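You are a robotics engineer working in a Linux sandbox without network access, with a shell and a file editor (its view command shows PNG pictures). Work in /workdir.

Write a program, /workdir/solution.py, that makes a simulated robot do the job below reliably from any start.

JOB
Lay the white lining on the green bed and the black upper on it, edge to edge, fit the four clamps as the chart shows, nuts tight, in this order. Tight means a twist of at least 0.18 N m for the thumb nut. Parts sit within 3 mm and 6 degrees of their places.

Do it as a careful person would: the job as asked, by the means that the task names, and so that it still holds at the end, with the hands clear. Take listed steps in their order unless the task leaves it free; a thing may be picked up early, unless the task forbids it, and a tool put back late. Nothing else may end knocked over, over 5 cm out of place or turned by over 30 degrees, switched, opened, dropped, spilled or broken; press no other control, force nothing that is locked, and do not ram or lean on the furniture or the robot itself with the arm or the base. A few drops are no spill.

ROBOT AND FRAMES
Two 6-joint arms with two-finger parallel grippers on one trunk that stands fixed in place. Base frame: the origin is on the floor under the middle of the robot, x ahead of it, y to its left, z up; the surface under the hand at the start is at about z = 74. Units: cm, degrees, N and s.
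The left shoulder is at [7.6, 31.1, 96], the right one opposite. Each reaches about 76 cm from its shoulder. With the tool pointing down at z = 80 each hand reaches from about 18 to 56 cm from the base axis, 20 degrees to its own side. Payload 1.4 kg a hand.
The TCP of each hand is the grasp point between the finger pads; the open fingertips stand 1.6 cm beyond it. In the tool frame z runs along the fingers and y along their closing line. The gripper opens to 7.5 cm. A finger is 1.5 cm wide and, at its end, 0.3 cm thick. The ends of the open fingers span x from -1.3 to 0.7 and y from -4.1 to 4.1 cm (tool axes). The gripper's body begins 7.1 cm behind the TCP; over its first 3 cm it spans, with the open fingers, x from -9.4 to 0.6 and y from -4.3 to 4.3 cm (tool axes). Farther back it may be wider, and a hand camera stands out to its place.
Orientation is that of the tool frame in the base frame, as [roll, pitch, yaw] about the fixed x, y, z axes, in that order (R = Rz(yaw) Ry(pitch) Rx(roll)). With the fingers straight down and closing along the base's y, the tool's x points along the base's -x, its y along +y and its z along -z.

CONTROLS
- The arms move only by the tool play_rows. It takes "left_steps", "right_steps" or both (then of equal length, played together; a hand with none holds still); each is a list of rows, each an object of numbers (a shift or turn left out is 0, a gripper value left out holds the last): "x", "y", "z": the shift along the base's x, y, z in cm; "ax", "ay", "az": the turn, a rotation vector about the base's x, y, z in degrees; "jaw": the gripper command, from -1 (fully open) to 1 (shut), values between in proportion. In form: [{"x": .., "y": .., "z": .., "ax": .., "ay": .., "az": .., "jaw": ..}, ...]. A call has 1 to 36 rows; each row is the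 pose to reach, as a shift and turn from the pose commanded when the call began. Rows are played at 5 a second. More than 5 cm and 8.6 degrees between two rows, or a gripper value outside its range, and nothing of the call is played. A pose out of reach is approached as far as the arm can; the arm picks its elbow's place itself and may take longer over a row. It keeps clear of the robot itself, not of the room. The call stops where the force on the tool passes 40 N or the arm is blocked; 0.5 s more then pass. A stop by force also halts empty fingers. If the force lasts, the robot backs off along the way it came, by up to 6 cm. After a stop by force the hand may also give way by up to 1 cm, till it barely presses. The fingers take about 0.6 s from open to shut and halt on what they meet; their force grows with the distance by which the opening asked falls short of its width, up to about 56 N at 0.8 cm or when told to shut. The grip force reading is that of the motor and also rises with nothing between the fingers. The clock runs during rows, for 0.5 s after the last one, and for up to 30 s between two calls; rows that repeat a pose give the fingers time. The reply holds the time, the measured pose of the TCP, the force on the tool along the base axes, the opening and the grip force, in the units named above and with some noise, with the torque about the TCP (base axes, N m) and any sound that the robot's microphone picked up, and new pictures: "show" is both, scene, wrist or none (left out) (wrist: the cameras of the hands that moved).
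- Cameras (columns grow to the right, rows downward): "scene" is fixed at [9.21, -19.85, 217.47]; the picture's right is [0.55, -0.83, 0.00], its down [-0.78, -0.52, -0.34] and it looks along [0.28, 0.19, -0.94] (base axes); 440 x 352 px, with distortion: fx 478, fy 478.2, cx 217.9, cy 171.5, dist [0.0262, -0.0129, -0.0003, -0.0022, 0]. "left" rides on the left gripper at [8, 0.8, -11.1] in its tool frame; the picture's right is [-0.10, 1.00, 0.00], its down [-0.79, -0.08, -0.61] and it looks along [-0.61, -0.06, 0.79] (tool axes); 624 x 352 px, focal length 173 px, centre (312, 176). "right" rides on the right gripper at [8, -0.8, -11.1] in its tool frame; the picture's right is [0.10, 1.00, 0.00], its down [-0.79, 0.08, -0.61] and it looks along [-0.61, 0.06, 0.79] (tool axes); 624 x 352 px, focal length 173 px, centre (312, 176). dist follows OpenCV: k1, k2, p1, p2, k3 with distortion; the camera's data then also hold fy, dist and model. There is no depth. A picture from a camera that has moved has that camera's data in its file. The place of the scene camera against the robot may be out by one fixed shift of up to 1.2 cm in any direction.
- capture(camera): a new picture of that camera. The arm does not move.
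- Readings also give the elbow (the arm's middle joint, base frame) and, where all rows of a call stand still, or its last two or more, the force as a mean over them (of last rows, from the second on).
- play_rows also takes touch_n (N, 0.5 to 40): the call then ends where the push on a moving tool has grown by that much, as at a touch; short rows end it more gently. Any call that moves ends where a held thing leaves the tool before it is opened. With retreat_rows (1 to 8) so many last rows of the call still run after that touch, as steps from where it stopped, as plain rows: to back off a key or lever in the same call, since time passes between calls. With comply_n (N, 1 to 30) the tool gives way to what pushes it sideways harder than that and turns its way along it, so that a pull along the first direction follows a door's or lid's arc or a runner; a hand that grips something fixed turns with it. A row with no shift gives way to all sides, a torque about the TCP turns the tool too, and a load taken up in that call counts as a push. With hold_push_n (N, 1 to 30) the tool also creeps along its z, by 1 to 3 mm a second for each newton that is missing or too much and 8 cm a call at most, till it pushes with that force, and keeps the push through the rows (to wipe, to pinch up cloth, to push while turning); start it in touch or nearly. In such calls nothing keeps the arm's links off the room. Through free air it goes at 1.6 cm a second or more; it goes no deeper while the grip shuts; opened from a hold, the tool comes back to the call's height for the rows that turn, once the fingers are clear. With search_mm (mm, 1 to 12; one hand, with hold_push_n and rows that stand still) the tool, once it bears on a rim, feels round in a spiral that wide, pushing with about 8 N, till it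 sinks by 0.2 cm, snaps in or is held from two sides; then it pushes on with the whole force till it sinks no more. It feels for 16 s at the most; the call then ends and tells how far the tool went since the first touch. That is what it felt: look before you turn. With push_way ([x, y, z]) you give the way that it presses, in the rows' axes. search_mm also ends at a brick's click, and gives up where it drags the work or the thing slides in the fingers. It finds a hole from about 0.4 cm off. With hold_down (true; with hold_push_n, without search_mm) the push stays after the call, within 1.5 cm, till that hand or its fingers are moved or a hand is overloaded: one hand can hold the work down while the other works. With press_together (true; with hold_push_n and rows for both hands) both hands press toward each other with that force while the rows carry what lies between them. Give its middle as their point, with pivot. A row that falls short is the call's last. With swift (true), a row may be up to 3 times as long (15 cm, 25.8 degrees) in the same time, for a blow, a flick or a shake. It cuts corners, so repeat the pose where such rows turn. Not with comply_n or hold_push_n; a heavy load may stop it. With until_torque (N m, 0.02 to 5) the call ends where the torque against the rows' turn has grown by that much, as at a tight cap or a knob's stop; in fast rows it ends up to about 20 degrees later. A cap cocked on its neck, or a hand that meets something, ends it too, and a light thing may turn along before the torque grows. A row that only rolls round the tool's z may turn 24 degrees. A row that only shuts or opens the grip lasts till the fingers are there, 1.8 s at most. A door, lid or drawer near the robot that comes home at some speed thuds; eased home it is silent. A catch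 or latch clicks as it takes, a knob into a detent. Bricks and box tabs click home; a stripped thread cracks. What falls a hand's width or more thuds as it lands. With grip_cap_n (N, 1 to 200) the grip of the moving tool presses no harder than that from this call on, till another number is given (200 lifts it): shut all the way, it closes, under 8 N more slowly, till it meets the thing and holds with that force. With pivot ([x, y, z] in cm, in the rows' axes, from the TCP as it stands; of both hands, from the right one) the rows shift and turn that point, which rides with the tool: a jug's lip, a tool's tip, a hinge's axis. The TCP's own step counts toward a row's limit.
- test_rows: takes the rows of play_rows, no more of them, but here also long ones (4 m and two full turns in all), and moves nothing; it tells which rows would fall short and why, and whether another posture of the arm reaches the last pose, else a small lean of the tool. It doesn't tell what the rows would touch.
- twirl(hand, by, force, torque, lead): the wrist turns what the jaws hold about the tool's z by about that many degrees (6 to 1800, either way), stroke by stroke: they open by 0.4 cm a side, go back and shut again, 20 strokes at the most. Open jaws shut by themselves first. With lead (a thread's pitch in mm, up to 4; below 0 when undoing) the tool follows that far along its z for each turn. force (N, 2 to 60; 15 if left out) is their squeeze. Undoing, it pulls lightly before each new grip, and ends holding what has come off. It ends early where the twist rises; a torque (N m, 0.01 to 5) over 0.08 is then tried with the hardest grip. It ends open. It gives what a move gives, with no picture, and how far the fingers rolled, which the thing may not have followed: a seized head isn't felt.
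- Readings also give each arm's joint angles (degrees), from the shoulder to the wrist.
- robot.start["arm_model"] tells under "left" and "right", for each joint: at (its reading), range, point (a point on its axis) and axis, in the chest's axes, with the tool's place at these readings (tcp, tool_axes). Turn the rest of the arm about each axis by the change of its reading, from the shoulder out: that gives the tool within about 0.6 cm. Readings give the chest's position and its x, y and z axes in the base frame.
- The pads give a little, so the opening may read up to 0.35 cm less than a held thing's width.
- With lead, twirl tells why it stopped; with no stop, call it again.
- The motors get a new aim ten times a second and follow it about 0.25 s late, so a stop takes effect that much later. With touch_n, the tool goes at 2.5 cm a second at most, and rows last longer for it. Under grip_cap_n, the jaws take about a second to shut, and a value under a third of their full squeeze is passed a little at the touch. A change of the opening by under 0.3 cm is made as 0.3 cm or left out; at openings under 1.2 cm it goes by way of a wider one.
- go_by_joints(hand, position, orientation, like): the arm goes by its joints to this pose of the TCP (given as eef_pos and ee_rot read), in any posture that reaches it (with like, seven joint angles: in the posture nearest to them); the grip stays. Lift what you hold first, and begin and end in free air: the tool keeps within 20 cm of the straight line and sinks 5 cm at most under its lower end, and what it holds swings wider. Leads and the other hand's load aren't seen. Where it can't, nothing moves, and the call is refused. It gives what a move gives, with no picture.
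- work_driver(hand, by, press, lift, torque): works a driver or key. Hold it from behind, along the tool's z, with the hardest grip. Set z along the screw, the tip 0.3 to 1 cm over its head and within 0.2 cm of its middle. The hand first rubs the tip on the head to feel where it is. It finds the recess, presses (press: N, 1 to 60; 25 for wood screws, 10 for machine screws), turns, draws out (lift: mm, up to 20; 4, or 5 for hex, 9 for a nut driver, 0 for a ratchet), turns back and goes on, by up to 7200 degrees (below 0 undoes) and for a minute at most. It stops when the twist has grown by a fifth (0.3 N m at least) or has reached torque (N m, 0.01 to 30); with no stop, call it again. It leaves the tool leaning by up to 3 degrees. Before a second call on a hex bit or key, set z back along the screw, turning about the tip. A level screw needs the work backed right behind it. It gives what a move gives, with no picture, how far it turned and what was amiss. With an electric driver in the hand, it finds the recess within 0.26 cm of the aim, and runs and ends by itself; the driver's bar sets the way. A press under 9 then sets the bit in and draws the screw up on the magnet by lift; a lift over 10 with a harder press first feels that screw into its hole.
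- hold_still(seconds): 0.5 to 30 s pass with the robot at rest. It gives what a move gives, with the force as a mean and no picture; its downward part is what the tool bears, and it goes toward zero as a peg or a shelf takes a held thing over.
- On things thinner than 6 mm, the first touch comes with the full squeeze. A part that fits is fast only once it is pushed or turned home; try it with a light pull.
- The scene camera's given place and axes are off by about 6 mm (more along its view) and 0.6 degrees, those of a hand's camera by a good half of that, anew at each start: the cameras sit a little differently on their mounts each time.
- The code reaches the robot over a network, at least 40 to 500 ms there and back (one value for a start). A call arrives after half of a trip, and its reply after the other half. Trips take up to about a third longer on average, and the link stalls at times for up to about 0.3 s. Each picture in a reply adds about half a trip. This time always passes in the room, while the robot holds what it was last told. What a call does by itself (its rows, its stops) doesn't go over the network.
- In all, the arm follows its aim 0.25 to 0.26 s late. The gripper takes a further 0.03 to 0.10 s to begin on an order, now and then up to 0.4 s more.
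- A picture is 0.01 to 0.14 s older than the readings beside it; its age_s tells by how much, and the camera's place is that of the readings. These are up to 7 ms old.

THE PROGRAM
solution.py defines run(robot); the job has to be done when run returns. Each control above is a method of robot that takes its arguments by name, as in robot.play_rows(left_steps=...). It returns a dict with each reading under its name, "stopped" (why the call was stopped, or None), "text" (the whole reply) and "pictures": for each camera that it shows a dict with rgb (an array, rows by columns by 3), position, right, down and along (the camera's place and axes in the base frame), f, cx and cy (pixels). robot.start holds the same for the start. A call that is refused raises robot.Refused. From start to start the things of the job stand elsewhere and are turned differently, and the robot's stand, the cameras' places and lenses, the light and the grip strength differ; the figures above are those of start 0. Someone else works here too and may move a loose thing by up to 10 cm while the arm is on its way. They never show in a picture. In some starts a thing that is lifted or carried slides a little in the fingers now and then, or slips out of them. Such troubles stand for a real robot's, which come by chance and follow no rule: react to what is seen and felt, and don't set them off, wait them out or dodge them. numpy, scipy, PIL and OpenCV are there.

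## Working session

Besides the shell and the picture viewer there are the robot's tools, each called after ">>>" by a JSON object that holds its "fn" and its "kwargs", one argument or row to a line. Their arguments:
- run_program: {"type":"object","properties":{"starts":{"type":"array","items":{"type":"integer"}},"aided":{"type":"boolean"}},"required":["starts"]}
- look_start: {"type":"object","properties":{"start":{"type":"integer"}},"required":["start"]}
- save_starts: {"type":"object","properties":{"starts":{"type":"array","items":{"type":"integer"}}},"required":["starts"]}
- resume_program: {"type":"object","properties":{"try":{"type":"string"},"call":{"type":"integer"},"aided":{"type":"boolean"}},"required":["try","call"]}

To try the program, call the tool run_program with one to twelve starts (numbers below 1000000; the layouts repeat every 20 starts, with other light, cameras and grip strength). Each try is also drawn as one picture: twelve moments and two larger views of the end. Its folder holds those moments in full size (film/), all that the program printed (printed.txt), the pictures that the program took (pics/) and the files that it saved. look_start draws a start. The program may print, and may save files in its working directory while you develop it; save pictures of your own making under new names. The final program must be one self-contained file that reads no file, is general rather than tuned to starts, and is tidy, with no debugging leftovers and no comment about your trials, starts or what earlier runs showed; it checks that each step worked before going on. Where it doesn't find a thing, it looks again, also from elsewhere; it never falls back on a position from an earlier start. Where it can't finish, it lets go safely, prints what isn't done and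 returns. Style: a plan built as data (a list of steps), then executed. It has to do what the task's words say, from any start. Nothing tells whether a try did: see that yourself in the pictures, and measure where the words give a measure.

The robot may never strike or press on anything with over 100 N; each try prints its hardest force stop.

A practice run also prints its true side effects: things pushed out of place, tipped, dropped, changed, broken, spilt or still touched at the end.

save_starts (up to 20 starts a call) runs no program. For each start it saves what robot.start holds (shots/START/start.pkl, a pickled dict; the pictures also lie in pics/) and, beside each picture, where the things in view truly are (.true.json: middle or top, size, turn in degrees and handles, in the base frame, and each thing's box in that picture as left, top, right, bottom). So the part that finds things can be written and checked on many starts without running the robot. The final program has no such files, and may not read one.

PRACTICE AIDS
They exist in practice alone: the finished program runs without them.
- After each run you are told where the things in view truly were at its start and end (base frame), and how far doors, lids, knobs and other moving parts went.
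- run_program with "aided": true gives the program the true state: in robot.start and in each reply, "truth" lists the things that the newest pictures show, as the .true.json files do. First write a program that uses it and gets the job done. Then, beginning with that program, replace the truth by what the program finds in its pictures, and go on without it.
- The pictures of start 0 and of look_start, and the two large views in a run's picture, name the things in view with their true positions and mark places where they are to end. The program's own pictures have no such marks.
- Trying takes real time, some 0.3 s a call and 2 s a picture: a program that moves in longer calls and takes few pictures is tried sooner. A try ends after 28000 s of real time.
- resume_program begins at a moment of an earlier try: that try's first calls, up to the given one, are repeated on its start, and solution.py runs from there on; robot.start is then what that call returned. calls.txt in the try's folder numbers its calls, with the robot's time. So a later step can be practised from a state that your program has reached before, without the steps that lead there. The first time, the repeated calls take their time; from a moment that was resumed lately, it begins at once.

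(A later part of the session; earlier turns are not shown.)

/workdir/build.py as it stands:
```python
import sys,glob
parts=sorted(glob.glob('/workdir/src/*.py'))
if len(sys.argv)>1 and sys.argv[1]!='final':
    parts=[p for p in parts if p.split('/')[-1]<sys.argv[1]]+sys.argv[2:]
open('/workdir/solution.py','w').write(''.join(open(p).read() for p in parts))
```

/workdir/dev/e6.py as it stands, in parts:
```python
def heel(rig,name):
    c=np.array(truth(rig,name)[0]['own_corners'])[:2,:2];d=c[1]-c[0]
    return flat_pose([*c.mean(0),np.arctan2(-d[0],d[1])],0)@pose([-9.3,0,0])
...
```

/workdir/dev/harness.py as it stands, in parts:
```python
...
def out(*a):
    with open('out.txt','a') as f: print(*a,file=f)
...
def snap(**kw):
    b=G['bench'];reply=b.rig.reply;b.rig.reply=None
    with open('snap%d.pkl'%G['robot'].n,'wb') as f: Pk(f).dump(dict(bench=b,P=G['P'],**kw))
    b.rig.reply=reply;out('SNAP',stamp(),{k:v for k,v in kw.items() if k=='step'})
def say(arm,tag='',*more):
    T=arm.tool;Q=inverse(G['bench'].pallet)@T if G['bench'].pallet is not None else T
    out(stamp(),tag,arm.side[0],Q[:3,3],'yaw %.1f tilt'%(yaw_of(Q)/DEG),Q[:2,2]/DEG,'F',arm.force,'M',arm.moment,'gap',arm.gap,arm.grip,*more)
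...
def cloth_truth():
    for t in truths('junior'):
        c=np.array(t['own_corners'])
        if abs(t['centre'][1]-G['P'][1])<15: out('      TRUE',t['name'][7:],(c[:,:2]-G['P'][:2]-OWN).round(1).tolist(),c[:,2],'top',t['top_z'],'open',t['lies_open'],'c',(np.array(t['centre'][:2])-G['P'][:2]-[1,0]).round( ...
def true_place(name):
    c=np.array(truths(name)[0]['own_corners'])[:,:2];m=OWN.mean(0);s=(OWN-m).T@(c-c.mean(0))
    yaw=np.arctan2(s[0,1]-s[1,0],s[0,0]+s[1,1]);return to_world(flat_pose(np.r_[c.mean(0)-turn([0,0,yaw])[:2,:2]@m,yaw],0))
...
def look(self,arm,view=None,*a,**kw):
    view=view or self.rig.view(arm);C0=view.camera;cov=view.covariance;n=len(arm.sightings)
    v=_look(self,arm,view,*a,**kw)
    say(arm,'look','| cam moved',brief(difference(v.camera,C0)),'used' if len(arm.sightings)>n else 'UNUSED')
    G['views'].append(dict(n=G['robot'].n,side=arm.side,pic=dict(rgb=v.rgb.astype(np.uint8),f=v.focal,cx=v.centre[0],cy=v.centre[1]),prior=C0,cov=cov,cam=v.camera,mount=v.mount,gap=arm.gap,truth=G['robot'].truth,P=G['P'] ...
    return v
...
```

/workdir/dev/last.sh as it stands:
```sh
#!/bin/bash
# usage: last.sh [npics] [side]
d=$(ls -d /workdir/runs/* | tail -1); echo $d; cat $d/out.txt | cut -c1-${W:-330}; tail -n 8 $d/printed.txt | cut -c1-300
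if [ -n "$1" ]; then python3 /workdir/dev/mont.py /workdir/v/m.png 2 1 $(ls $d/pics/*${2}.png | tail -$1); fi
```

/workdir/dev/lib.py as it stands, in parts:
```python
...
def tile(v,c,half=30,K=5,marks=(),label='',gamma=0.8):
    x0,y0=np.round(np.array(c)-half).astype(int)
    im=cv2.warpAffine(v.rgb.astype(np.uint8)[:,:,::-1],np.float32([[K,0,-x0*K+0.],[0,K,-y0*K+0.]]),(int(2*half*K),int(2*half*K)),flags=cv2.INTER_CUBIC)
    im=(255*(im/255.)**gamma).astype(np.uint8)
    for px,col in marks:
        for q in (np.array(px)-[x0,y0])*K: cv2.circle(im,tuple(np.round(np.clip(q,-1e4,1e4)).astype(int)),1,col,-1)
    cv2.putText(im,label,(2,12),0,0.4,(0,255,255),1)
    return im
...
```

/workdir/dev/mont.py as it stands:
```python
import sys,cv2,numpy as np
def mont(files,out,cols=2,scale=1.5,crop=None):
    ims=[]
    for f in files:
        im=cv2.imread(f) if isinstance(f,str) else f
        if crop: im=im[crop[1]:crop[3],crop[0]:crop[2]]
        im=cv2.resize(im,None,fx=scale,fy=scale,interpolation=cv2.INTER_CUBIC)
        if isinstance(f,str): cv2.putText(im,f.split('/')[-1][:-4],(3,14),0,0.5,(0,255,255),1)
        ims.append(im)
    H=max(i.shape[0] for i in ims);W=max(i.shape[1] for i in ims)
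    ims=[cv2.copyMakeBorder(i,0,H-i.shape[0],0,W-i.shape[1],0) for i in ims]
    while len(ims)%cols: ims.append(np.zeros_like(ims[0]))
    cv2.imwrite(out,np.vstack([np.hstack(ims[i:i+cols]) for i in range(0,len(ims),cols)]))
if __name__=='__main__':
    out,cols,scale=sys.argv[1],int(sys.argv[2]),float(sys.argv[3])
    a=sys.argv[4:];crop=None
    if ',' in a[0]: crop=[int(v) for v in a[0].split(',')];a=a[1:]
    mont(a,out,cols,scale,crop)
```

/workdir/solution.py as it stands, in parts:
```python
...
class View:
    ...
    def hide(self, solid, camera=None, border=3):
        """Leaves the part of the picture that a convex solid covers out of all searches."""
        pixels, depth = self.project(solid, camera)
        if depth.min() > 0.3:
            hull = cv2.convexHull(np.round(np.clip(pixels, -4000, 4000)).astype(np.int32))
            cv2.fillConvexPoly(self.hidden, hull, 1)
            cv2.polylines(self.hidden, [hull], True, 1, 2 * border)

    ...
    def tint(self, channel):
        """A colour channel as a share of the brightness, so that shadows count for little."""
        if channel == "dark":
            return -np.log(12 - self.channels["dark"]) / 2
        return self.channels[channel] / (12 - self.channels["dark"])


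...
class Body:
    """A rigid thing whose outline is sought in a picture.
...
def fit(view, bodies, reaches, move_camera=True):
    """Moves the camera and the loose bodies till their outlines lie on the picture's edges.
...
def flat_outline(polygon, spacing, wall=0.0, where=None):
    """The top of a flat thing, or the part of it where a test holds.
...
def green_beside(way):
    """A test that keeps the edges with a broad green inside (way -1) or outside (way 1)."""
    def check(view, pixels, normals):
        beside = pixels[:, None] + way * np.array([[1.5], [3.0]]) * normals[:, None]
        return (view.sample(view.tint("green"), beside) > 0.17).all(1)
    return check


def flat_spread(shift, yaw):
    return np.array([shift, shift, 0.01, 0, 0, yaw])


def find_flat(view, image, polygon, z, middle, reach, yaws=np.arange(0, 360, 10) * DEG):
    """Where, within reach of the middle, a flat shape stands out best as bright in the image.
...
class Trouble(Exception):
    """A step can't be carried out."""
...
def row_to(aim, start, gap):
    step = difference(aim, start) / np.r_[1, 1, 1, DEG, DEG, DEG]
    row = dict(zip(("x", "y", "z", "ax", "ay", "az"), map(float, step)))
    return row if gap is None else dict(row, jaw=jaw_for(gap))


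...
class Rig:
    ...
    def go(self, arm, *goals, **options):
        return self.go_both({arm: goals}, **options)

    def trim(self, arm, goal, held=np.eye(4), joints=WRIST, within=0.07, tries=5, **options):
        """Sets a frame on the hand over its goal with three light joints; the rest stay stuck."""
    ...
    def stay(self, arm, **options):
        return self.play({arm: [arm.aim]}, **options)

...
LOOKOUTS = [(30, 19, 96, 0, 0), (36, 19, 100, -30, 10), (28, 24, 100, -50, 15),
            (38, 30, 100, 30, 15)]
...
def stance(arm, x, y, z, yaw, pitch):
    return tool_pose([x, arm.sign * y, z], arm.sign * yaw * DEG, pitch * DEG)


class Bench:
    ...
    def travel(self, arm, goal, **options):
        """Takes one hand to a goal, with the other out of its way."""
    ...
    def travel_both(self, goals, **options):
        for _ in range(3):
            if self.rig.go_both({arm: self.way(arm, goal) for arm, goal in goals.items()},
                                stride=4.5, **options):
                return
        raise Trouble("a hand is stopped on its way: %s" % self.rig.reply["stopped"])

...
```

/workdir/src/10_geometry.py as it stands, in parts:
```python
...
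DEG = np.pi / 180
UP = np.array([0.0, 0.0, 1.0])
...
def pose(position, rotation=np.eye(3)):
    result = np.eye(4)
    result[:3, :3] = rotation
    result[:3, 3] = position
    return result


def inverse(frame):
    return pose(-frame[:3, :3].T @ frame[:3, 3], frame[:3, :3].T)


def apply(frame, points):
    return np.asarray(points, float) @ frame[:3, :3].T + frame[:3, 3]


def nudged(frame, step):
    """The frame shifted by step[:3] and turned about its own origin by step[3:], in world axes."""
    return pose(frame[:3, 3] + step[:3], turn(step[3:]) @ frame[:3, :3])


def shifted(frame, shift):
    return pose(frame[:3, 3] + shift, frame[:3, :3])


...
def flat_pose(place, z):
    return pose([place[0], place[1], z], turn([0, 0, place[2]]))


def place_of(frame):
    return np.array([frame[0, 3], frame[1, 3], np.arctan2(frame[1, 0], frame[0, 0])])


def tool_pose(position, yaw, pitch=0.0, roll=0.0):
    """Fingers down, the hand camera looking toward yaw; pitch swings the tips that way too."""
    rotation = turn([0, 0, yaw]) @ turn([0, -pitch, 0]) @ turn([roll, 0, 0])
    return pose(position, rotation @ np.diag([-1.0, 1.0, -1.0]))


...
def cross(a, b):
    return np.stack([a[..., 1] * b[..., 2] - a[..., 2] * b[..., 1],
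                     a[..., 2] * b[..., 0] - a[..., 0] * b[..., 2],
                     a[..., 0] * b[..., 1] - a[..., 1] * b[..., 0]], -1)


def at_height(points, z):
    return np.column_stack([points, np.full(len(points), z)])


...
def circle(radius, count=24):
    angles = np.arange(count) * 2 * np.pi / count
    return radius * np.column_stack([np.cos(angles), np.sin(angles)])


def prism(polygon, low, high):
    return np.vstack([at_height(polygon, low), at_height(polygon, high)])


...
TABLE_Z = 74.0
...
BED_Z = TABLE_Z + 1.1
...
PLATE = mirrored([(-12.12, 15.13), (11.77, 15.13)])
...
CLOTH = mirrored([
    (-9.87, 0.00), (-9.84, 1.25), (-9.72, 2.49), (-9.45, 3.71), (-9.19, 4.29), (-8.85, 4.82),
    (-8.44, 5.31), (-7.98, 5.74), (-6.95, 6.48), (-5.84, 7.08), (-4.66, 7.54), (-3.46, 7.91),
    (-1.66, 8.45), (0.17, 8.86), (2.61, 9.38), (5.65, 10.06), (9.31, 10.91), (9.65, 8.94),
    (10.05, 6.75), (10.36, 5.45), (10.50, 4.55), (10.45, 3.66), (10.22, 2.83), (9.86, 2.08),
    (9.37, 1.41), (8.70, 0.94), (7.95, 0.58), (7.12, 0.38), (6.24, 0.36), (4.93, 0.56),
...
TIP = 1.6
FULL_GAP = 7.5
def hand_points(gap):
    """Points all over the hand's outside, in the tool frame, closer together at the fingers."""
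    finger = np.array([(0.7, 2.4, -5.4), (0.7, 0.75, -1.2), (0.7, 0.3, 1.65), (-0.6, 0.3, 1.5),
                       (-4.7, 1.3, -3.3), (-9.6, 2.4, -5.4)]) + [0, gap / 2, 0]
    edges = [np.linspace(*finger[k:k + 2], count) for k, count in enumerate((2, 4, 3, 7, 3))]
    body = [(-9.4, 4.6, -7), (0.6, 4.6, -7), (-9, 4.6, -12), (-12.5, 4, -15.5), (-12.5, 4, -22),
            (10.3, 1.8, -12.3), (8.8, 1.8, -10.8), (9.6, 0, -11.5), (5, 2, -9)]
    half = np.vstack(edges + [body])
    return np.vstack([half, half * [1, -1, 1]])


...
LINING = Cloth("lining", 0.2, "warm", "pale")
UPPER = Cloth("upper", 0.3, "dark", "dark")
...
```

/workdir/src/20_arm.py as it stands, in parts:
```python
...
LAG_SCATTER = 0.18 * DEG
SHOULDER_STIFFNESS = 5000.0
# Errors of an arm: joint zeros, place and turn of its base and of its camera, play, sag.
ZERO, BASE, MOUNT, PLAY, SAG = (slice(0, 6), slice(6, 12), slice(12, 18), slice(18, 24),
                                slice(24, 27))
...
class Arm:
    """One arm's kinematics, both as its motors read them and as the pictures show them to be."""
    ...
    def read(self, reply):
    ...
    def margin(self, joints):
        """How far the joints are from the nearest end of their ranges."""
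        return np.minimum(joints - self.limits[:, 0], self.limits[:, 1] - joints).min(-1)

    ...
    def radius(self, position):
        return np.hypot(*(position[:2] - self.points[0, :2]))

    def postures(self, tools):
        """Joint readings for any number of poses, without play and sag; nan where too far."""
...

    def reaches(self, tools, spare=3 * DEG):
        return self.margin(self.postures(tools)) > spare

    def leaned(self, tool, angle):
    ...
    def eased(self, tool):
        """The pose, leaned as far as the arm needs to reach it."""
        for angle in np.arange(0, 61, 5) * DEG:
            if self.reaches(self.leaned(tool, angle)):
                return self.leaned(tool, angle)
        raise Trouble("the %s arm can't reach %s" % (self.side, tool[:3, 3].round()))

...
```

```bash
cd /workdir
python3 - <<'EOF'
s=open('src/20_arm.py').read()
s=s.replace('''    def reaches(self, tools, spare=3 * DEG):
        return self.margin(self.postures(tools)) > spare
''','''    def reaches(self, tools, gap=4.5, spare=3 * DEG):
        """Which of the poses lie within the joints' ranges and keep the hand off the trunk."""
        joints = self.postures(tools).reshape(-1, 6)
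        good = self.margin(joints) > spare
        hand = np.tile(apply(self.reference_tool, hand_points(gap)), (good.sum(), 1, 1))
        for k in range(5, -1, -1):
            angles = (joints[good, k] - self.reference[k])[:, None, None]
            arms = hand - self.points[k]
            across = cross(self.axes[k], arms)
            hand += np.sin(angles) * across + (1 - np.cos(angles)) * cross(self.axes[k], across)
        good[good] = (np.abs(hand) > TRUNK).any(2).all(1)
        return good.reshape(tools.shape[:-2])
''')
s=s.replace('''SHOULDER_STIFFNESS = 5000.0
''','''SHOULDER_STIFFNESS = 5000.0
TRUNK = np.array([17.1, 44.0, 86.0])
''')
open('src/20_arm.py','w').write(s)
s=open('src/10_geometry.py').read()
s=s.replace("[(0.7, 2.4, -5.4), (0.7, 0.75, -1.2)","[(0.7, 2.7, -5.4), (0.7, 0.75, -1.2)").replace("(-4.7, 1.3, -3.3), (-9.6, 2.4, -5.4)])","(-4.7, 1.3, -3.3), (-9.6, 2.7, -5.4)])")
open('src/10_geometry.py','w').write(s)
EOF
cat > src/60_cloth.py <<'EOF'


# ---------------------------------------------------------------- the cloths

PINCH_GAP = 4.0
PINCH_PUSH = 6.0
HEEL_X = CLOTH[:, 0].max()


def fit_cloth(view, cloth, frame, on_bed, where=None):
    """The cloth's pose near this one, from its edges; None if they aren't there."""
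    outline = flat_outline(CLOTH, 0.4, cloth.thickness, where)
    check = green_beside(1) if on_bed and cloth is LINING else None
    best = None
    for start in [(0, 0), *1.5 * circle(1, 6)]:
        body = Body(frame @ pose([*start, cloth.thickness]), outline,
                    cloth.on_bed if on_bed else cloth.on_table, flat_spread(3, 0.2), check=check)
        fit(view, [body], (10, 7, 4, 2.5), move_camera=False)
        if best is None or body.matched > best.matched:
            best = body
        if best.match > 0.8:
            break
    if best.matched > 25 and (check or best.match > 0.55):
        return flat_pose(place_of(best.frame), frame[2, 3])


def cloth_miss(frame, goal):
    """How far the cloth's outline lies from where it would at the goal, at the most."""
    outline = at_height(CLOTH, 0)
    return np.linalg.norm((apply(frame, outline) - apply(goal, outline))[:, :2], axis=1).max()


class Layer:
    """Lays a cloth on the bed. Pinched across the toe it hangs flat, and goes down heel first."""

    def __init__(self, bench, cloth):
        self.bench, self.rig, self.cloth = bench, bench.rig, cloth
        self.goal = bench.pallet @ pose(UP * (BED_Z + sum(c.thickness for c, _ in bench.laid)))
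        self.arm = self.yaw = self.pinch_x = None

    def hand(self, frame, x, z, tilt=0.0):
        """The tool with its fingertips over the middle line of a cloth, swung toward the heel."""
        tips = nudged(tool_pose([x, 0, z], self.yaw), [0, 0, 0, 0, -tilt * DEG, 0])
        return frame @ tips @ pose([0, 0, -TIP])

    def seek(self, view, middle, reach):
        view.hide(apply(self.bench.pallet, prism(PLATE, TABLE_Z, BED_Z)))
        place = find_flat(view, view.tint(self.cloth.on_table), CLOTH, TABLE_Z, middle, reach)
        if place is not None:
            return fit_cloth(view, self.cloth, flat_pose(place, TABLE_Z), False)

    def find(self):
        """Finds the cloth on the table."""
        for lookout in LOOKOUTS:
            self.bench.travel_both({arm: stance(arm, *lookout) for arm in self.bench.arms},
                                   gap=FULL_GAP, show="wrist")
            for arm in self.bench.arms:
                frame = self.seek(self.bench.look(arm), [38, arm.sign * 30], 30)
                if frame is not None:
                    return frame
        raise Trouble("the %s isn't in sight" % self.cloth.name)

    def choose_pinch(self, frame):
        """Sets the arm, the way that it faces and the place of the pinch, as near the toe as may be."""
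        for self.pinch_x in np.arange(-7.0, -3.9, 0.25):
            for self.arm in sorted(self.bench.arms, key=lambda arm: arm.radius(frame[:3, 3])):
                for self.yaw in np.array([-90, 90]) * DEG * self.arm.sign:
                    poses = [self.hand(place, self.pinch_x, z)
                             for place, z in ((frame, 0), (frame, 3), (self.goal, 6))]
                    if self.arm.reaches(np.array(poses[:2]), PINCH_GAP).all():
                        return
        raise Trouble("the %s is out of reach" % self.cloth.name)

    def approach(self):
        """Brings a hand over the cloth's toe; gives the cloth's pose as it is seen from there."""
        frame = self.find()
        for _ in range(5):
            self.choose_pinch(frame)
            self.bench.travel(self.arm, self.hand(frame, self.pinch_x + 2, 6),
                              gap=PINCH_GAP, show="wrist")
            view = self.bench.look(self.arm)
            seen = fit_cloth(view, self.cloth, frame, False)
            if seen is not None and cloth_miss(seen, frame) < 2:
                self.choose_pinch(seen)
                return seen
            frame = self.seek(view, frame[:2, 3], 14)
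            if frame is None:
                frame = self.find()
        raise Trouble("the %s doesn't keep its place" % self.cloth.name)

    @property
    def holds(self):
        return 0.1 < self.arm.gap < 1.5

    def pinch(self, frame, push):
        """Pinches up a fold across the toe, and peels the cloth off till it hangs."""
        arm, x = self.arm, self.pinch_x
        self.rig.go(arm, self.hand(frame, x, 3), self.hand(frame, x, 0.6), gap=PINCH_GAP)
        self.rig.trim(arm, self.hand(frame, x, 0.6), within=0.12, tries=2)
        self.rig.stay(arm, hold=7, hold_push_n=push)
        self.rig.stay(arm, hold=2, hold_push_n=push, gap=0)
        self.rig.go(arm, self.hand(frame, x, 2))
        if self.holds:
            self.rig.go(arm, self.hand(frame, x + 5, 10, 20), self.over(frame, 2.5))
        return self.holds

    @property
    def fold_x(self):
        return self.pinch_x + PINCH_GAP / 2

    def over(self, frame, height):
        """The tool where the hanging cloth's heel is this high over its place."""
        return self.arm.eased(self.hand(frame, HEEL_X - 0.3, HEEL_X - self.fold_x + height, 35))

    def draw_down(self, frame):
        """Sets the heel down and draws the cloth over the bed; gives the pose of its heel half."""
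        x, length = self.fold_x, HEEL_X - self.fold_x
        self.rig.go(self.arm, self.over(frame, 1.2), hold=3)
        self.rig.go(self.arm, self.over(frame, -1.0), *(
            self.arm.eased(self.hand(frame, *stage)) for stage in (
                (6, length - 4, 32), (1.5, length - 5.5, 30), (x + 0.8, 2, 20), (x - 0.2, 1, 15))),
            stride=1.2, show="wrist")
        view = self.bench.look(self.arm, covered=True)
        return fit_cloth(view, self.cloth, self.goal, True, lambda points: points[:, 0] > x + 4)

    def lift_again(self, frame):
        x, length = self.fold_x, HEEL_X - self.fold_x
        self.rig.go(self.arm, self.hand(frame, x + 2, 4, 25),
                    self.arm.eased(self.hand(frame, 5, length - 4, 32)), self.over(frame, 0),
                    stride=2.5)

    def let_go(self):
        self.rig.stay(self.arm, hold=3, gap=1.5)
        self.rig.go(self.arm, shifted(self.arm.tool, 3 * UP), shifted(self.arm.tool, [2, 0, 8]),
                    stride=1.0)

    def inspect(self):
        """The pose of the cloth on the bed, seen from above; None if it doesn't lie there."""
        self.bench.travel(self.arm, self.arm.eased(self.bench.pallet @ stance(self.arm, 1, 1, 86, -15, 0)),
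                          gap=FULL_GAP, show="wrist")
        return fit_cloth(self.bench.look(self.arm, covered=True), self.cloth, self.goal, True)
EOF
cat > dev/x3.py <<'EOF'
def rel(frame,goal):
    if frame is None: return 'NONE'
    e=place_of(inverse(goal)@frame);return '(%.2f %.2f %.1f) miss %.2f'%(e[0],e[1],e[2]/DEG,cloth_miss(frame,goal))
def experiment(b,st):
    cloth=UPPER if b.laid else LINING
    L=Layer(b,cloth)
    F=L.approach();a=L.arm;out('found',rel(F,true_place(cloth.name)),'xp',L.pinch_x)
    ok=L.pinch(F,PINCH_PUSH);say(a,'pinched',ok);snap(L=L)
    aim=L.goal
    for k in range(3):
        seen=L.draw_down(aim);say(a,'down',rel(seen,L.goal));cloth_truth();snap(L=L,aim=aim)
        if cloth_miss(seen,L.goal)<0.15 or k==2: break
        L.lift_again(aim);aim=L.goal@inverse(seen)@aim
    L.let_go();seen=L.inspect();say(a,'laid',rel(seen,L.goal));cloth_truth();b.laid.append((cloth,seen));snap(L=L)
EOF
python3 build.py 70 dev/harness.py dev/x3.py; python3 -c "exec(open('/workdir/solution.py').read())"
```

```text
(no output)
```

>>> {"fn": "resume_program", "kwargs": {
  "try": "030_start1",
  "call": 16,
  "aided": true
}}

```text
start 1: the program ran to its end; ended at 122 s after 21 calls; force stops 0; side effects: none; picture: runs/032_start1/film.png
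truly, at the start (base frame, cm): junior lining middle [30.2, 31.0, 74.1], its own corners [[38.5, 20.1, 74.1], [38.5, 41.9, 74.1], [20.4, 35.8, 74.1], [20.4, 26.2, 74.1]], 100% lying open; junior upper middle [30.2, -32.0, 74.2], its own corners [[38.5, -42.9, 74.2], [38.5, -21.1, 74.2], [20.4, -27.2, 74.2], [20.4, -36.8, 74.2]], 100% lying open; finger clamp middle [63.4, 26.4, 74.8], turned -21.0 degrees; finger clamp middle [52.5, 20.3, 74.8], turned 63.0 degrees; finger clamp middle [51.6, 8.0, 74.8], turned -14.0 degrees; finger clamp middle [45.0, 29.9, 74.8], turned -57.0 degrees; thumb nut middle [41.8, -21.5, 74.7], turned 72.0 degrees; thumb nut middle [51.4, -5.9, 74.7], turned -49.0 degrees; thumb nut middle [43.7, -37.9, 74.7], turned 90.0 degrees; thumb nut middle [54.7, -39.3, 74.7], turned -81.0 degrees; left insole middle [29.3, -53.7, 75.2], turned -90.0 degrees; left midsole middle [29.3, -63.5, 74.7], turned -90.0 degrees; side pad middle [44.5, -53.5, 74.4], turned -90.0 degrees; ball pad middle [44.5, -59.0, 74.4], turned -90.0 degrees; heel cushion middle [44.5, -65.0, 74.4], turned -90.0 degrees; shank middle [50.7, -59.0, 75.2], turned 0.0 degrees
truly, at the end (base frame, cm): junior lining middle [34.0, -0.3, 75.3], its own corners [[42.0, -11.4, 75.2], [42.3, 10.7, 75.2], [24.4, 4.4, 75.9], [24.4, -4.5, 75.2]], 100% lying open; junior upper middle [30.2, -32.0, 74.2], its own corners [[38.5, -42.9, 74.2], [38.5, -21.1, 74.2], [20.4, -27.2, 74.2], [20.4, -36.8, 74.2]], 100% lying open; finger clamp middle [63.4, 26.4, 74.8], turned -21.0 degrees; finger clamp middle [52.5, 20.3, 74.8], turned 63.0 degrees; finger clamp middle [51.6, 8.0, 74.8], turned -14.0 degrees; finger clamp middle [45.0, 29.9, 74.8], turned -57.0 degrees; thumb nut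 middle [41.8, -21.5, 74.7], turned 72.0 degrees; thumb nut middle [51.4, -5.9, 74.7], turned -49.0 degrees; thumb nut middle [43.7, -37.9, 74.7], turned 90.0 degrees; thumb nut middle [54.7, -39.3, 74.7], turned -81.0 degrees; left insole middle [29.3, -53.7, 75.2], turned -90.0 degrees; insole rest middle [29.3, -53.7, 74.5], turned -90.0 degrees; left midsole middle [29.3, -63.5, 74.7], turned -90.0 degrees; side pad middle [44.5, -53.5, 74.4], turned -90.0 degrees; chart middle [67.0, -1.8, 87.3], turned -92.0 degrees; ball pad middle [44.5, -59.0, 74.4], turned -90.0 degrees
```

```bash
cd /workdir && dev/last.sh 6 left
```

```text
/workdir/runs/032_start1
17 t61 w6 look l [-3.64 20.2  96.08] yaw -1.3 tilt [ 0.4  -0.39] F [ 3.8 -0.5  1.8] M [-0.01  0.02 -0.06] gap 7.5 0.0 | cam moved [-0.01  0.06  0.05] [-0.  -0.2  0.2] used
19 t69 w17 look l [-7.94 31.79 81.52] yaw -90.0 tilt [-0.22 -0.04] F [ 6.5 -2.5 -1.3] M [0.02 0.05 0.08] gap 4.0 0.1 | cam moved [0. 0. 0.] [0. 0. 0.] UNUSED
found (0.20 0.26 0.4) miss 0.41 xp -6.5
26 t85 w61 pinched l [ 6.06 31.22 92.49] yaw -90.0 tilt [32.84 -0.22] F [-4.9 -0.4 -1.2] M [-0.07  0.07  0.  ] gap 0.28 10.6 True
SNAP 26 t85 w61 {}
28 t93 w90 look l [-4.89  0.19 78.1 ] yaw -90.2 tilt [15.46  0.03] F [-2.5  4.4  1. ] M [ 0.   -0.13  0.04] gap 0.28 10.5 | cam moved [-0.17 -0.01  0.03] [ 0.1  0.1 -0.2] used
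28 t93 w90 down l [-4.89  0.19 78.1 ] yaw -90.2 tilt [15.46  0.03] F [-2.5  4.4  1. ] M [ 0.   -0.13  0.04] gap 0.28 10.5 (0.17 -0.41 -5.4) miss 1.75
      TRUE lining [[-1.0, -1.2], [1.2, -1.3], [2.9, -0.3], [1.8, 1.8]] [75.2 75.2 75.6 75.7] top 77.8 open 1.0 c [ 0.5 -0.4]
SNAP 28 t93 w90 {}
31 t103 w127 look l [-5.17 -0.23 77.89] yaw -84.8 tilt [15.4  1.1] F [-2.4  4.9  1.3] M [-0.11 -0.1   0.02] gap 0.28 10.3 | cam moved [ 0.01  0.05 -0.  ] [0.1 0.  0.1] used
31 t103 w128 down l [-5.17 -0.23 77.89] yaw -84.8 tilt [15.4  1.1] F [-2.4  4.9  1.3] M [-0.11 -0.1   0.02] gap 0.28 10.3 (0.07 -0.28 -0.1) miss 0.31
      TRUE lining [[-0.1, -0.4], [0.1, -0.2], [2.6, -0.8], [1.9, 1.5]] [75.2 75.2 75.2 75.5] top 77.6 open 1.0 c [ 0.4 -0.2]
SNAP 31 t103 w128 {}
34 t113 w165 look l [-5.38  0.19 77.85] yaw -84.6 tilt [15.29  1.45] F [-1.6  2.8  1.7] M [ 0.01 -0.13 -0.01] gap 0.28 11.1 | cam moved [-0.01  0.02 -0.02] [0.1 0.  0.1] used
34 t113 w165 down l [-5.38  0.19 77.85] yaw -84.6 tilt [15.29  1.45] F [-1.6  2.8  1.7] M [ 0.01 -0.13 -0.01] gap 0.28 11.1 (-0.11 0.20 -0.4) miss 0.30
      TRUE lining [[-0.2, 0.1], [-0.1, 0.2], [2.4, -0.3], [1.7, 1.9]] [75.2 75.2 75.2 75.5] top 77.5 open 1.0 c [0.2 0.2]
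SNAP 34 t113 w165 {}
37 t122 w182 look l [ 1.    0.99 85.92] yaw -15.0 tilt [0.01 0.49] F [-7.8  6.4 -1.2] M [-0.09 -0.15 -0.04] gap 7.5 0.0 | cam moved [ 0.09 -0.02 -0.04] [-0.1 -0.2  0.1] used
37 t122 w182 laid l [ 1.    0.99 85.92] yaw -15.0 tilt [0.01 0.49] F [-7.8  6.4 -1.2] M [-0.09 -0.15 -0.04] gap 7.5 0.0 (0.64 0.22 -2.0) miss 1.01
      TRUE lining [[-0.0, -0.0], [0.3, 0.3], [0.5, 0.1], [0.5, 0.8]] [75.2 75.2 75.9 75.2] top 76.1 open 1.0 c [0.3 0.2]
SNAP 37 t122 w182 {}
END 37 t122 w182
```

View /workdir/v/m.png

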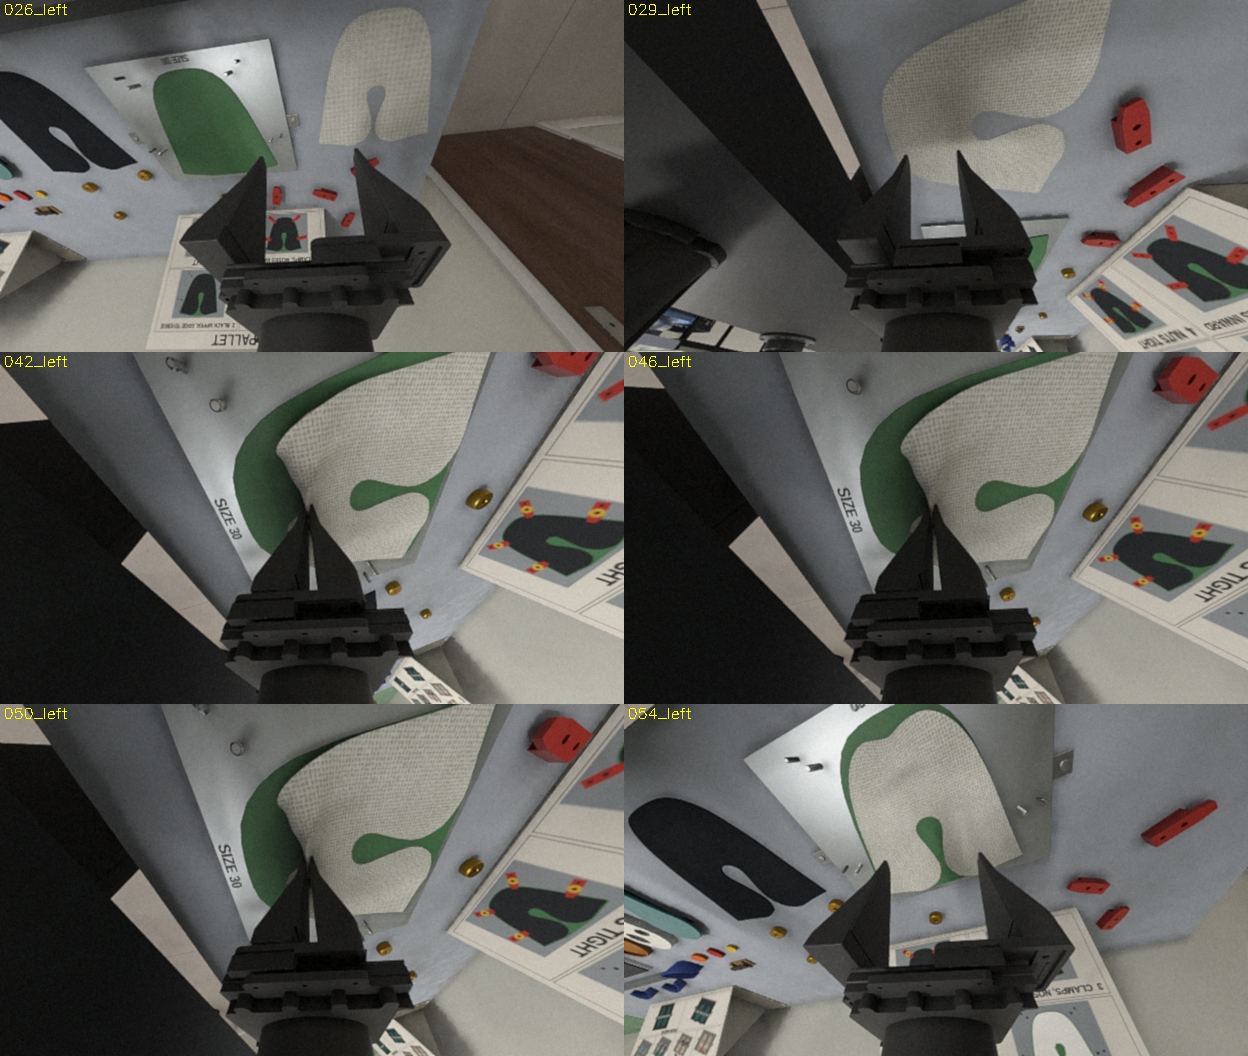

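```bash
cd /workdir && echo "032_start1 34" > dev/resume.txt && cat > dev/xc.py <<'EOF'
def rel(frame,goal):
    if frame is None: return 'NONE'
    e=place_of(inverse(goal)@frame);return '(%.2f %.2f %.1f) miss %.2f'%(e[0],e[1],e[2]/DEG,cloth_miss(frame,goal))
def peek(b,a,tag):
    b.rig.stay(a,show='wrist');say(a,tag);cloth_truth()
def spread(b,a,shift,g0,g1,n,**o):
    aims=[shifted(a.aim,np.array(shift)*(k+1)/n) for k in range(n)]
    rows=[row_to(x,a.aim,g0+(g1-g0)*(k+1)/n) for k,x in enumerate(aims)]
    a.aim=aims[-1];b.rig.read(b.rig.robot.play_rows(**{a.side+'_steps':rows+rows[-1:]},**o))
EOF
cat > dev/x4.py <<'EOF'
def experiment(b,st):
    L=st['L'];a=L.arm;rig=b.rig;aim=st['aim'];x=L.fold_x
    rig.go(a,L.hand(aim,x-0.2,1.0,0),L.hand(aim,x-0.1,0.3,0),stride=1.0);peek(b,a,'low')
    rig.go(a,shifted(a.tool,[0,0,-0.9]),stride=0.5,pressing=True);peek(b,a,'pressed')
    spread(b,a,[-2,0,0],0.3,4.2,8);peek(b,a,'opened')
    rig.go(a,shifted(a.tool,[0,0,3]),shifted(a.tool,[2,0,8]),stride=1.0)
    seen=L.inspect();say(a,'laid',rel(seen,L.goal));cloth_truth();b.laid.append((L.cloth,seen));snap(L=L)
EOF
python3 build.py 70 dev/harness.py dev/xc.py dev/x4.py; python3 -c "exec(open('/workdir/solution.py').read())"
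```

```text
(no output)
```

>>> {"fn": "resume_program", "kwargs": {
  "try": "032_start1",
  "call": 34,
  "aided": true
}}

```text
start 1: the program ran to its end; ended at 129 s after 8 calls; force stops 0; side effects: none; picture: runs/033_start1/film.png
truly, at the start (base frame, cm): junior lining middle [30.2, 31.0, 74.1], its own corners [[38.5, 20.1, 74.1], [38.5, 41.9, 74.1], [20.4, 35.8, 74.1], [20.4, 26.2, 74.1]], 100% lying open; junior upper middle [30.2, -32.0, 74.2], its own corners [[38.5, -42.9, 74.2], [38.5, -21.1, 74.2], [20.4, -27.2, 74.2], [20.4, -36.8, 74.2]], 100% lying open; finger clamp middle [63.4, 26.4, 74.8], turned -21.0 degrees; finger clamp middle [52.5, 20.3, 74.8], turned 63.0 degrees; finger clamp middle [51.6, 8.0, 74.8], turned -14.0 degrees; finger clamp middle [45.0, 29.9, 74.8], turned -57.0 degrees; thumb nut middle [41.8, -21.5, 74.7], turned 72.0 degrees; thumb nut middle [51.4, -5.9, 74.7], turned -49.0 degrees; thumb nut middle [43.7, -37.9, 74.7], turned 90.0 degrees; thumb nut middle [54.7, -39.3, 74.7], turned -81.0 degrees; left insole middle [29.3, -53.7, 75.2], turned -90.0 degrees; left midsole middle [29.3, -63.5, 74.7], turned -90.0 degrees; side pad middle [44.5, -53.5, 74.4], turned -90.0 degrees; ball pad middle [44.5, -59.0, 74.4], turned -90.0 degrees; heel cushion middle [44.5, -65.0, 74.4], turned -90.0 degrees; shank middle [50.7, -59.0, 75.2], turned 0.0 degrees
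truly, at the end (base frame, cm): junior lining middle [34.4, -0.1, 75.4], its own corners [[41.6, -11.9, 75.2], [43.1, 10.5, 75.2], [25.5, 4.8, 77.8], [24.7, -3.4, 76.1]], 100% lying open; junior upper middle [30.2, -32.0, 74.2], its own corners [[38.5, -42.9, 74.2], [38.5, -21.1, 74.2], [20.4, -27.2, 74.2], [20.4, -36.8, 74.2]], 100% lying open; finger clamp middle [63.4, 26.4, 74.8], turned -21.0 degrees; finger clamp middle [52.5, 20.3, 74.8], turned 63.0 degrees; finger clamp middle [51.6, 8.0, 74.8], turned -14.0 degrees; finger clamp middle [45.0, 29.9, 74.8], turned -57.0 degrees; thumb nut middle [41.8, -21.5, 74.7], turned 72.0 degrees; thumb nut middle [51.4, -5.9, 74.7], turned -49.0 degrees; thumb nut middle [43.7, -37.9, 74.7], turned 90.0 degrees; thumb nut middle [54.7, -39.3, 74.7], turned -81.0 degrees; left insole middle [29.3, -53.7, 75.2], turned -90.0 degrees; insole rest middle [29.3, -53.7, 74.5], turned -90.0 degrees; left midsole middle [29.3, -63.5, 74.7], turned -90.0 degrees; side pad middle [44.5, -53.5, 74.4], turned -90.0 degrees; chart middle [67.0, -1.8, 87.3], turned -92.0 degrees; ball pad middle [44.5, -59.0, 74.4], turned -90.0 degrees
```

```bash
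cd /workdir && dev/last.sh 4 left
```

```text
/workdir/runs/033_start1
36 t116 w10 low l [-5.09  0.32 77.18] yaw -84.3 tilt [-0.09  0.27] F [-2.63  2.05  2.96] M [ 0.1  -0.03  0.01] gap 0.28 11.3
      TRUE lining [[-0.7, -0.3], [-0.1, 0.2], [2.5, -0.2], [1.7, 2.5]] [75.2 75.2 75.2 75.2] top 77.0 open 1.0 c [0.1 0.2]
38 t118 w19 pressed l [-5.04  0.39 76.95] yaw -84.3 tilt [-0.18  0.28] F [-0.46  0.47  5.92] M [ 0.07 -0.02 -0.02] gap 0.28 11.2
      TRUE lining [[-0.7, -0.3], [-0.1, 0.2], [2.5, -0.0], [1.6, 2.6]] [75.2 75.2 75.2 75.2] top 76.8 open 1.0 c [0.1 0.2]
40 t122 w33 opened l [-6.12  0.18 76.88] yaw -84.3 tilt [2.15 0.83] F [ 3.31 -3.33  6.58] M [ 0.12 -0.07 -0.03] gap 4.2 0.5
      TRUE lining [[-0.2, -0.7], [1.0, 0.2], [3.5, 0.2], [2.5, 2.9]] [75.2 75.2 75.2 75.2] top 76.9 open 1.0 c [1.  0.2]
42 t129 w46 look l [ 1.    0.83 85.81] yaw -15.1 tilt [0.26 0.11] F [-5.7  4.7  0. ] M [-0.07 -0.1  -0.04] gap 7.48 0.1 | cam moved [ 0.07 -0.01 -0.01] [-0.1 -0.3 -0. ] used
42 t129 w46 laid l [ 1.    0.83 85.81] yaw -15.1 tilt [0.26 0.11] F [-5.7  4.7  0. ] M [-0.07 -0.1  -0.04] gap 7.48 0.1 (0.81 0.43 -6.4) miss 2.09
      TRUE lining [[-0.4, -0.5], [1.1, 0.1], [1.6, 0.5], [0.8, 1.9]] [75.2 75.2 77.8 76.1] top 77.8 open 1.0 c [0.7 0.4]
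SNAP 42 t129 w46 {}
END 42 t129 w46
```

View /workdir/v/m.png

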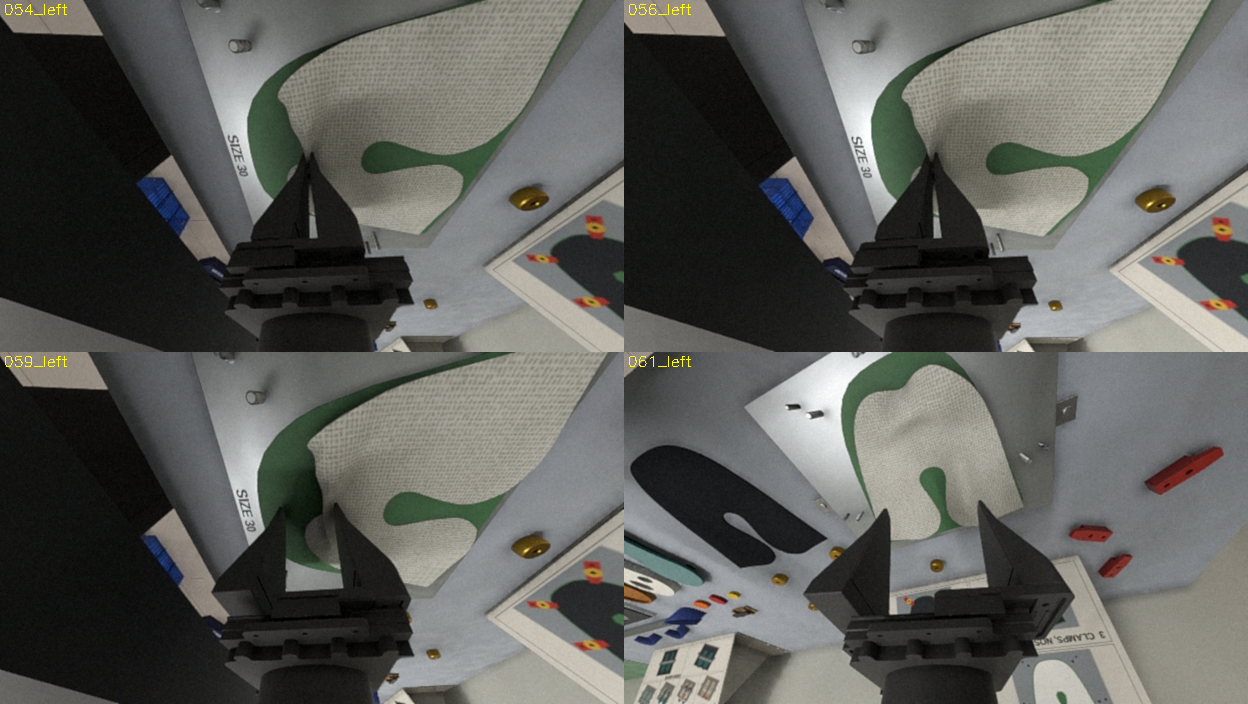

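```bash
cd /workdir && cat >> dev/xc.py <<'EOF'
import os
def variant(first):
    return max(int(d[:3]) for d in os.listdir('/workdir/runs') if d[:3].isdigit() and os.path.exists('/workdir/runs/'+d+'/film.png'))+1-first
EOF
cat > dev/x5.py <<'EOF'
def experiment(b,st):
    L=st['L'];a=L.arm;rig=b.rig;aim=st['aim'];x=L.fold_x
    dx,z,tilt,gap,back=V=[(0.5,2.5,30,1.5,0),(1.2,4,35,1.5,0),(0.5,2.5,30,4,1.6),(1.2,4,35,5,1.5)][variant(34)];out('VARIANT',V)
    rig.go(a,L.hand(aim,x+dx,z,tilt),stride=1.0);peek(b,a,'up')
    if back: spread(b,a,[-back,0,0],0.3,gap,3)
    rig.stay(a,hold=3,gap=gap)
    rig.go(a,shifted(a.tool,[-1,0,3]),shifted(a.tool,[1,0,7]),stride=1.0)
    seen=L.inspect();say(a,'laid',rel(seen,L.goal));cloth_truth();b.laid.append((L.cloth,seen));snap(L=L)
EOF
python3 build.py 70 dev/harness.py dev/xc.py dev/x5.py; python3 -c "exec(open('/workdir/solution.py').read())"
```

```text
(no output)
```

>>> {"fn": "resume_program", "kwargs": {
  "try": "032_start1",
  "call": 34,
  "aided": true
}}

```text
start 1: the program ran to its end; ended at 124 s after 5 calls; force stops 0; side effects: none; picture: runs/034_start1/film.png
truly, at the start (base frame, cm): junior lining middle [30.2, 31.0, 74.1], its own corners [[38.5, 20.1, 74.1], [38.5, 41.9, 74.1], [20.4, 35.8, 74.1], [20.4, 26.2, 74.1]], 100% lying open; junior upper middle [30.2, -32.0, 74.2], its own corners [[38.5, -42.9, 74.2], [38.5, -21.1, 74.2], [20.4, -27.2, 74.2], [20.4, -36.8, 74.2]], 100% lying open; finger clamp middle [63.4, 26.4, 74.8], turned -21.0 degrees; finger clamp middle [52.5, 20.3, 74.8], turned 63.0 degrees; finger clamp middle [51.6, 8.0, 74.8], turned -14.0 degrees; finger clamp middle [45.0, 29.9, 74.8], turned -57.0 degrees; thumb nut middle [41.8, -21.5, 74.7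], turned 72.0 degrees; thumb nut middle [51.4, -5.9, 74.7], turned -49.0 degrees; thumb nut middle [43.7, -37.9, 74.7], turned 90.0 degrees; thumb nut middle [54.7, -39.3, 74.7], turned -81.0 degrees; left insole middle [29.3, -53.7, 75.2], turned -90.0 degrees; left midsole middle [29.3, -63.5, 74.7], turned -90.0 degrees; side pad middle [44.5, -53.5, 74.4], turned -90.0 degrees; ball pad middle [44.5, -59.0, 74.4], turned -90.0 degrees; heel cushion middle [44.5, -65.0, 74.4], turned -90.0 degrees; shank middle [50.7, -59.0, 75.2], turned 0.0 degrees
truly, at the end (base frame, cm): junior lining middle [34.6, -0.3, 75.3], its own corners [[42.6, -11.4, 75.2], [42.8, 10.8, 75.2], [24.9, 4.3, 75.6], [24.9, -4.5, 75.2]], 100% lying open; junior upper middle [30.2, -32.0, 74.2], its own corners [[38.5, -42.9, 74.2], [38.5, -21.1, 74.2], [20.4, -27.2, 74.2], [20.4, -36.8, 74.2]], 100% lying open; finger clamp middle [63.4, 26.4, 74.8], turned -21.0 degrees; finger clamp middle [52.5, 20.3, 74.8], turned 63.0 degrees; finger clamp middle [51.6, 8.0, 74.8], turned -14.0 degrees; finger clamp middle [45.0, 29.9, 74.8], turned -57.0 degrees; thumb nut middle [41.8, -21.5, 74.7], turned 72.0 degrees; thumb nut middle [51.4, -5.9, 74.7], turned -49.0 degrees; thumb nut middle [43.7, -37.9, 74.7], turned 90.0 degrees; thumb nut middle [54.7, -39.3, 74.7], turned -81.0 degrees; left insole middle [29.3, -53.7, 75.2], turned -90.0 degrees; insole rest middle [29.3, -53.7, 74.5], turned -90.0 degrees; left midsole middle [29.3, -63.5, 74.7], turned -90.0 degrees; side pad middle [44.5, -53.5, 74.4], turned -90.0 degrees; chart middle [67.0, -1.8, 87.3], turned -92.0 degrees; ball pad middle [44.5, -59.0, 74.4], turned -90.0 degrees
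```

>>> {"fn": "resume_program", "kwargs": {
  "try": "032_start1",
  "call": 34,
  "aided": true
}}

```text
start 1: the program ran to its end; ended at 124 s after 5 calls; force stops 0; side effects: none; picture: runs/035_start1/film.png
truly, at the start (base frame, cm): junior lining middle [30.2, 31.0, 74.1], its own corners [[38.5, 20.1, 74.1], [38.5, 41.9, 74.1], [20.4, 35.8, 74.1], [20.4, 26.2, 74.1]], 100% lying open; junior upper middle [30.2, -32.0, 74.2], its own corners [[38.5, -42.9, 74.2], [38.5, -21.1, 74.2], [20.4, -27.2, 74.2], [20.4, -36.8, 74.2]], 100% lying open; finger clamp middle [63.4, 26.4, 74.8], turned -21.0 degrees; finger clamp middle [52.5, 20.3, 74.8], turned 63.0 degrees; finger clamp middle [51.6, 8.0, 74.8], turned -14.0 degrees; finger clamp middle [45.0, 29.9, 74.8], turned -57.0 degrees; thumb nut middle [41.8, -21.5, 74.7], turned 72.0 degrees; thumb nut middle [51.4, -5.9, 74.7], turned -49.0 degrees; thumb nut middle [43.7, -37.9, 74.7], turned 90.0 degrees; thumb nut middle [54.7, -39.3, 74.7], turned -81.0 degrees; left insole middle [29.3, -53.7, 75.2], turned -90.0 degrees; left midsole middle [29.3, -63.5, 74.7], turned -90.0 degrees; side pad middle [44.5, -53.5, 74.4], turned -90.0 degrees; ball pad middle [44.5, -59.0, 74.4], turned -90.0 degrees; heel cushion middle [44.5, -65.0, 74.4], turned -90.0 degrees; shank middle [50.7, -59.0, 75.2], turned 0.0 degrees
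truly, at the end (base frame, cm): junior lining middle [34.1, -0.2, 75.2], its own corners [[42.2, -11.4, 75.2], [42.4, 10.8, 75.2], [24.5, 4.3, 75.4], [24.5, -4.4, 75.2]], 100% lying open; junior upper middle [30.2, -32.0, 74.2], its own corners [[38.5, -42.9, 74.2], [38.5, -21.1, 74.2], [20.4, -27.2, 74.2], [20.4, -36.8, 74.2]], 100% lying open; finger clamp middle [63.4, 26.4, 74.8], turned -21.0 degrees; finger clamp middle [52.5, 20.3, 74.8], turned 63.0 degrees; finger clamp middle [51.6, 8.0, 74.8], turned -14.0 degrees; finger clamp middle [45.0, 29.9, 74.8], turned -57.0 degrees; thumb nut middle [41.8, -21.5, 74.7], turned 72.0 degrees; thumb nut middle [51.4, -5.9, 74.7], turned -49.0 degrees; thumb nut middle [43.7, -37.9, 74.7], turned 90.0 degrees; thumb nut middle [54.7, -39.3, 74.7], turned -81.0 degrees; left insole middle [29.3, -53.7, 75.2], turned -90.0 degrees; insole rest middle [29.3, -53.7, 74.5], turned -90.0 degrees; left midsole middle [29.3, -63.5, 74.7], turned -90.0 degrees; side pad middle [44.5, -53.5, 74.4], turned -90.0 degrees; chart middle [67.0, -1.8, 87.3], turned -92.0 degrees; ball pad middle [44.5, -59.0, 74.4], turned -90.0 degrees
```

>>> {"fn": "resume_program", "kwargs": {
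  "try": "032_start1",
  "call": 34,
  "aided": true
}}

```text
start 1: the program ran to its end; ended at 126 s after 6 calls; force stops 0; side effects: none; picture: runs/036_start1/film.png
truly, at the start (base frame, cm): junior lining middle [30.2, 31.0, 74.1], its own corners [[38.5, 20.1, 74.1], [38.5, 41.9, 74.1], [20.4, 35.8, 74.1], [20.4, 26.2, 74.1]], 100% lying open; junior upper middle [30.2, -32.0, 74.2], its own corners [[38.5, -42.9, 74.2], [38.5, -21.1, 74.2], [20.4, -27.2, 74.2], [20.4, -36.8, 74.2]], 100% lying open; finger clamp middle [63.4, 26.4, 74.8], turned -21.0 degrees; finger clamp middle [52.5, 20.3, 74.8], turned 63.0 degrees; finger clamp middle [51.6, 8.0, 74.8], turned -14.0 degrees; finger clamp middle [45.0, 29.9, 74.8], turned -57.0 degrees; thumb nut middle [41.8, -21.5, 74.7], turned 72.0 degrees; thumb nut middle [51.4, -5.9, 74.7], turned -49.0 degrees; thumb nut middle [43.7, -37.9, 74.7], turned 90.0 degrees; thumb nut middle [54.7, -39.3, 74.7], turned -81.0 degrees; left insole middle [29.3, -53.7, 75.2], turned -90.0 degrees; left midsole middle [29.3, -63.5, 74.7], turned -90.0 degrees; side pad middle [44.5, -53.5, 74.4], turned -90.0 degrees; ball pad middle [44.5, -59.0, 74.4], turned -90.0 degrees; heel cushion middle [44.5, -65.0, 74.4], turned -90.0 degrees; shank middle [50.7, -59.0, 75.2], turned 0.0 degrees
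truly, at the end (base frame, cm): junior lining middle [34.5, -0.3, 75.3], its own corners [[42.6, -11.4, 75.2], [42.7, 10.8, 75.2], [24.9, 4.3, 75.7], [24.9, -4.5, 75.2]], 100% lying open; junior upper middle [30.2, -32.0, 74.2], its own corners [[38.5, -42.9, 74.2], [38.5, -21.1, 74.2], [20.4, -27.2, 74.2], [20.4, -36.8, 74.2]], 100% lying open; finger clamp middle [63.4, 26.4, 74.8], turned -21.0 degrees; finger clamp middle [52.5, 20.3, 74.8], turned 63.0 degrees; finger clamp middle [51.6, 8.0, 74.8], turned -14.0 degrees; finger clamp middle [45.0, 29.9, 74.8], turned -57.0 degrees; thumb nut middle [41.8, -21.5, 74.7], turned 72.0 degrees; thumb nut middle [51.4, -5.9, 74.7], turned -49.0 degrees; thumb nut middle [43.7, -37.9, 74.7], turned 90.0 degrees; thumb nut middle [54.7, -39.3, 74.7], turned -81.0 degrees; left insole middle [29.3, -53.7, 75.2], turned -90.0 degrees; insole rest middle [29.3, -53.7, 74.5], turned -90.0 degrees; left midsole middle [29.3, -63.5, 74.7], turned -90.0 degrees; side pad middle [44.5, -53.5, 74.4], turned -90.0 degrees; chart middle [67.0, -1.8, 87.3], turned -92.0 degrees; ball pad middle [44.5, -59.0, 74.4], turned -90.0 degrees
```

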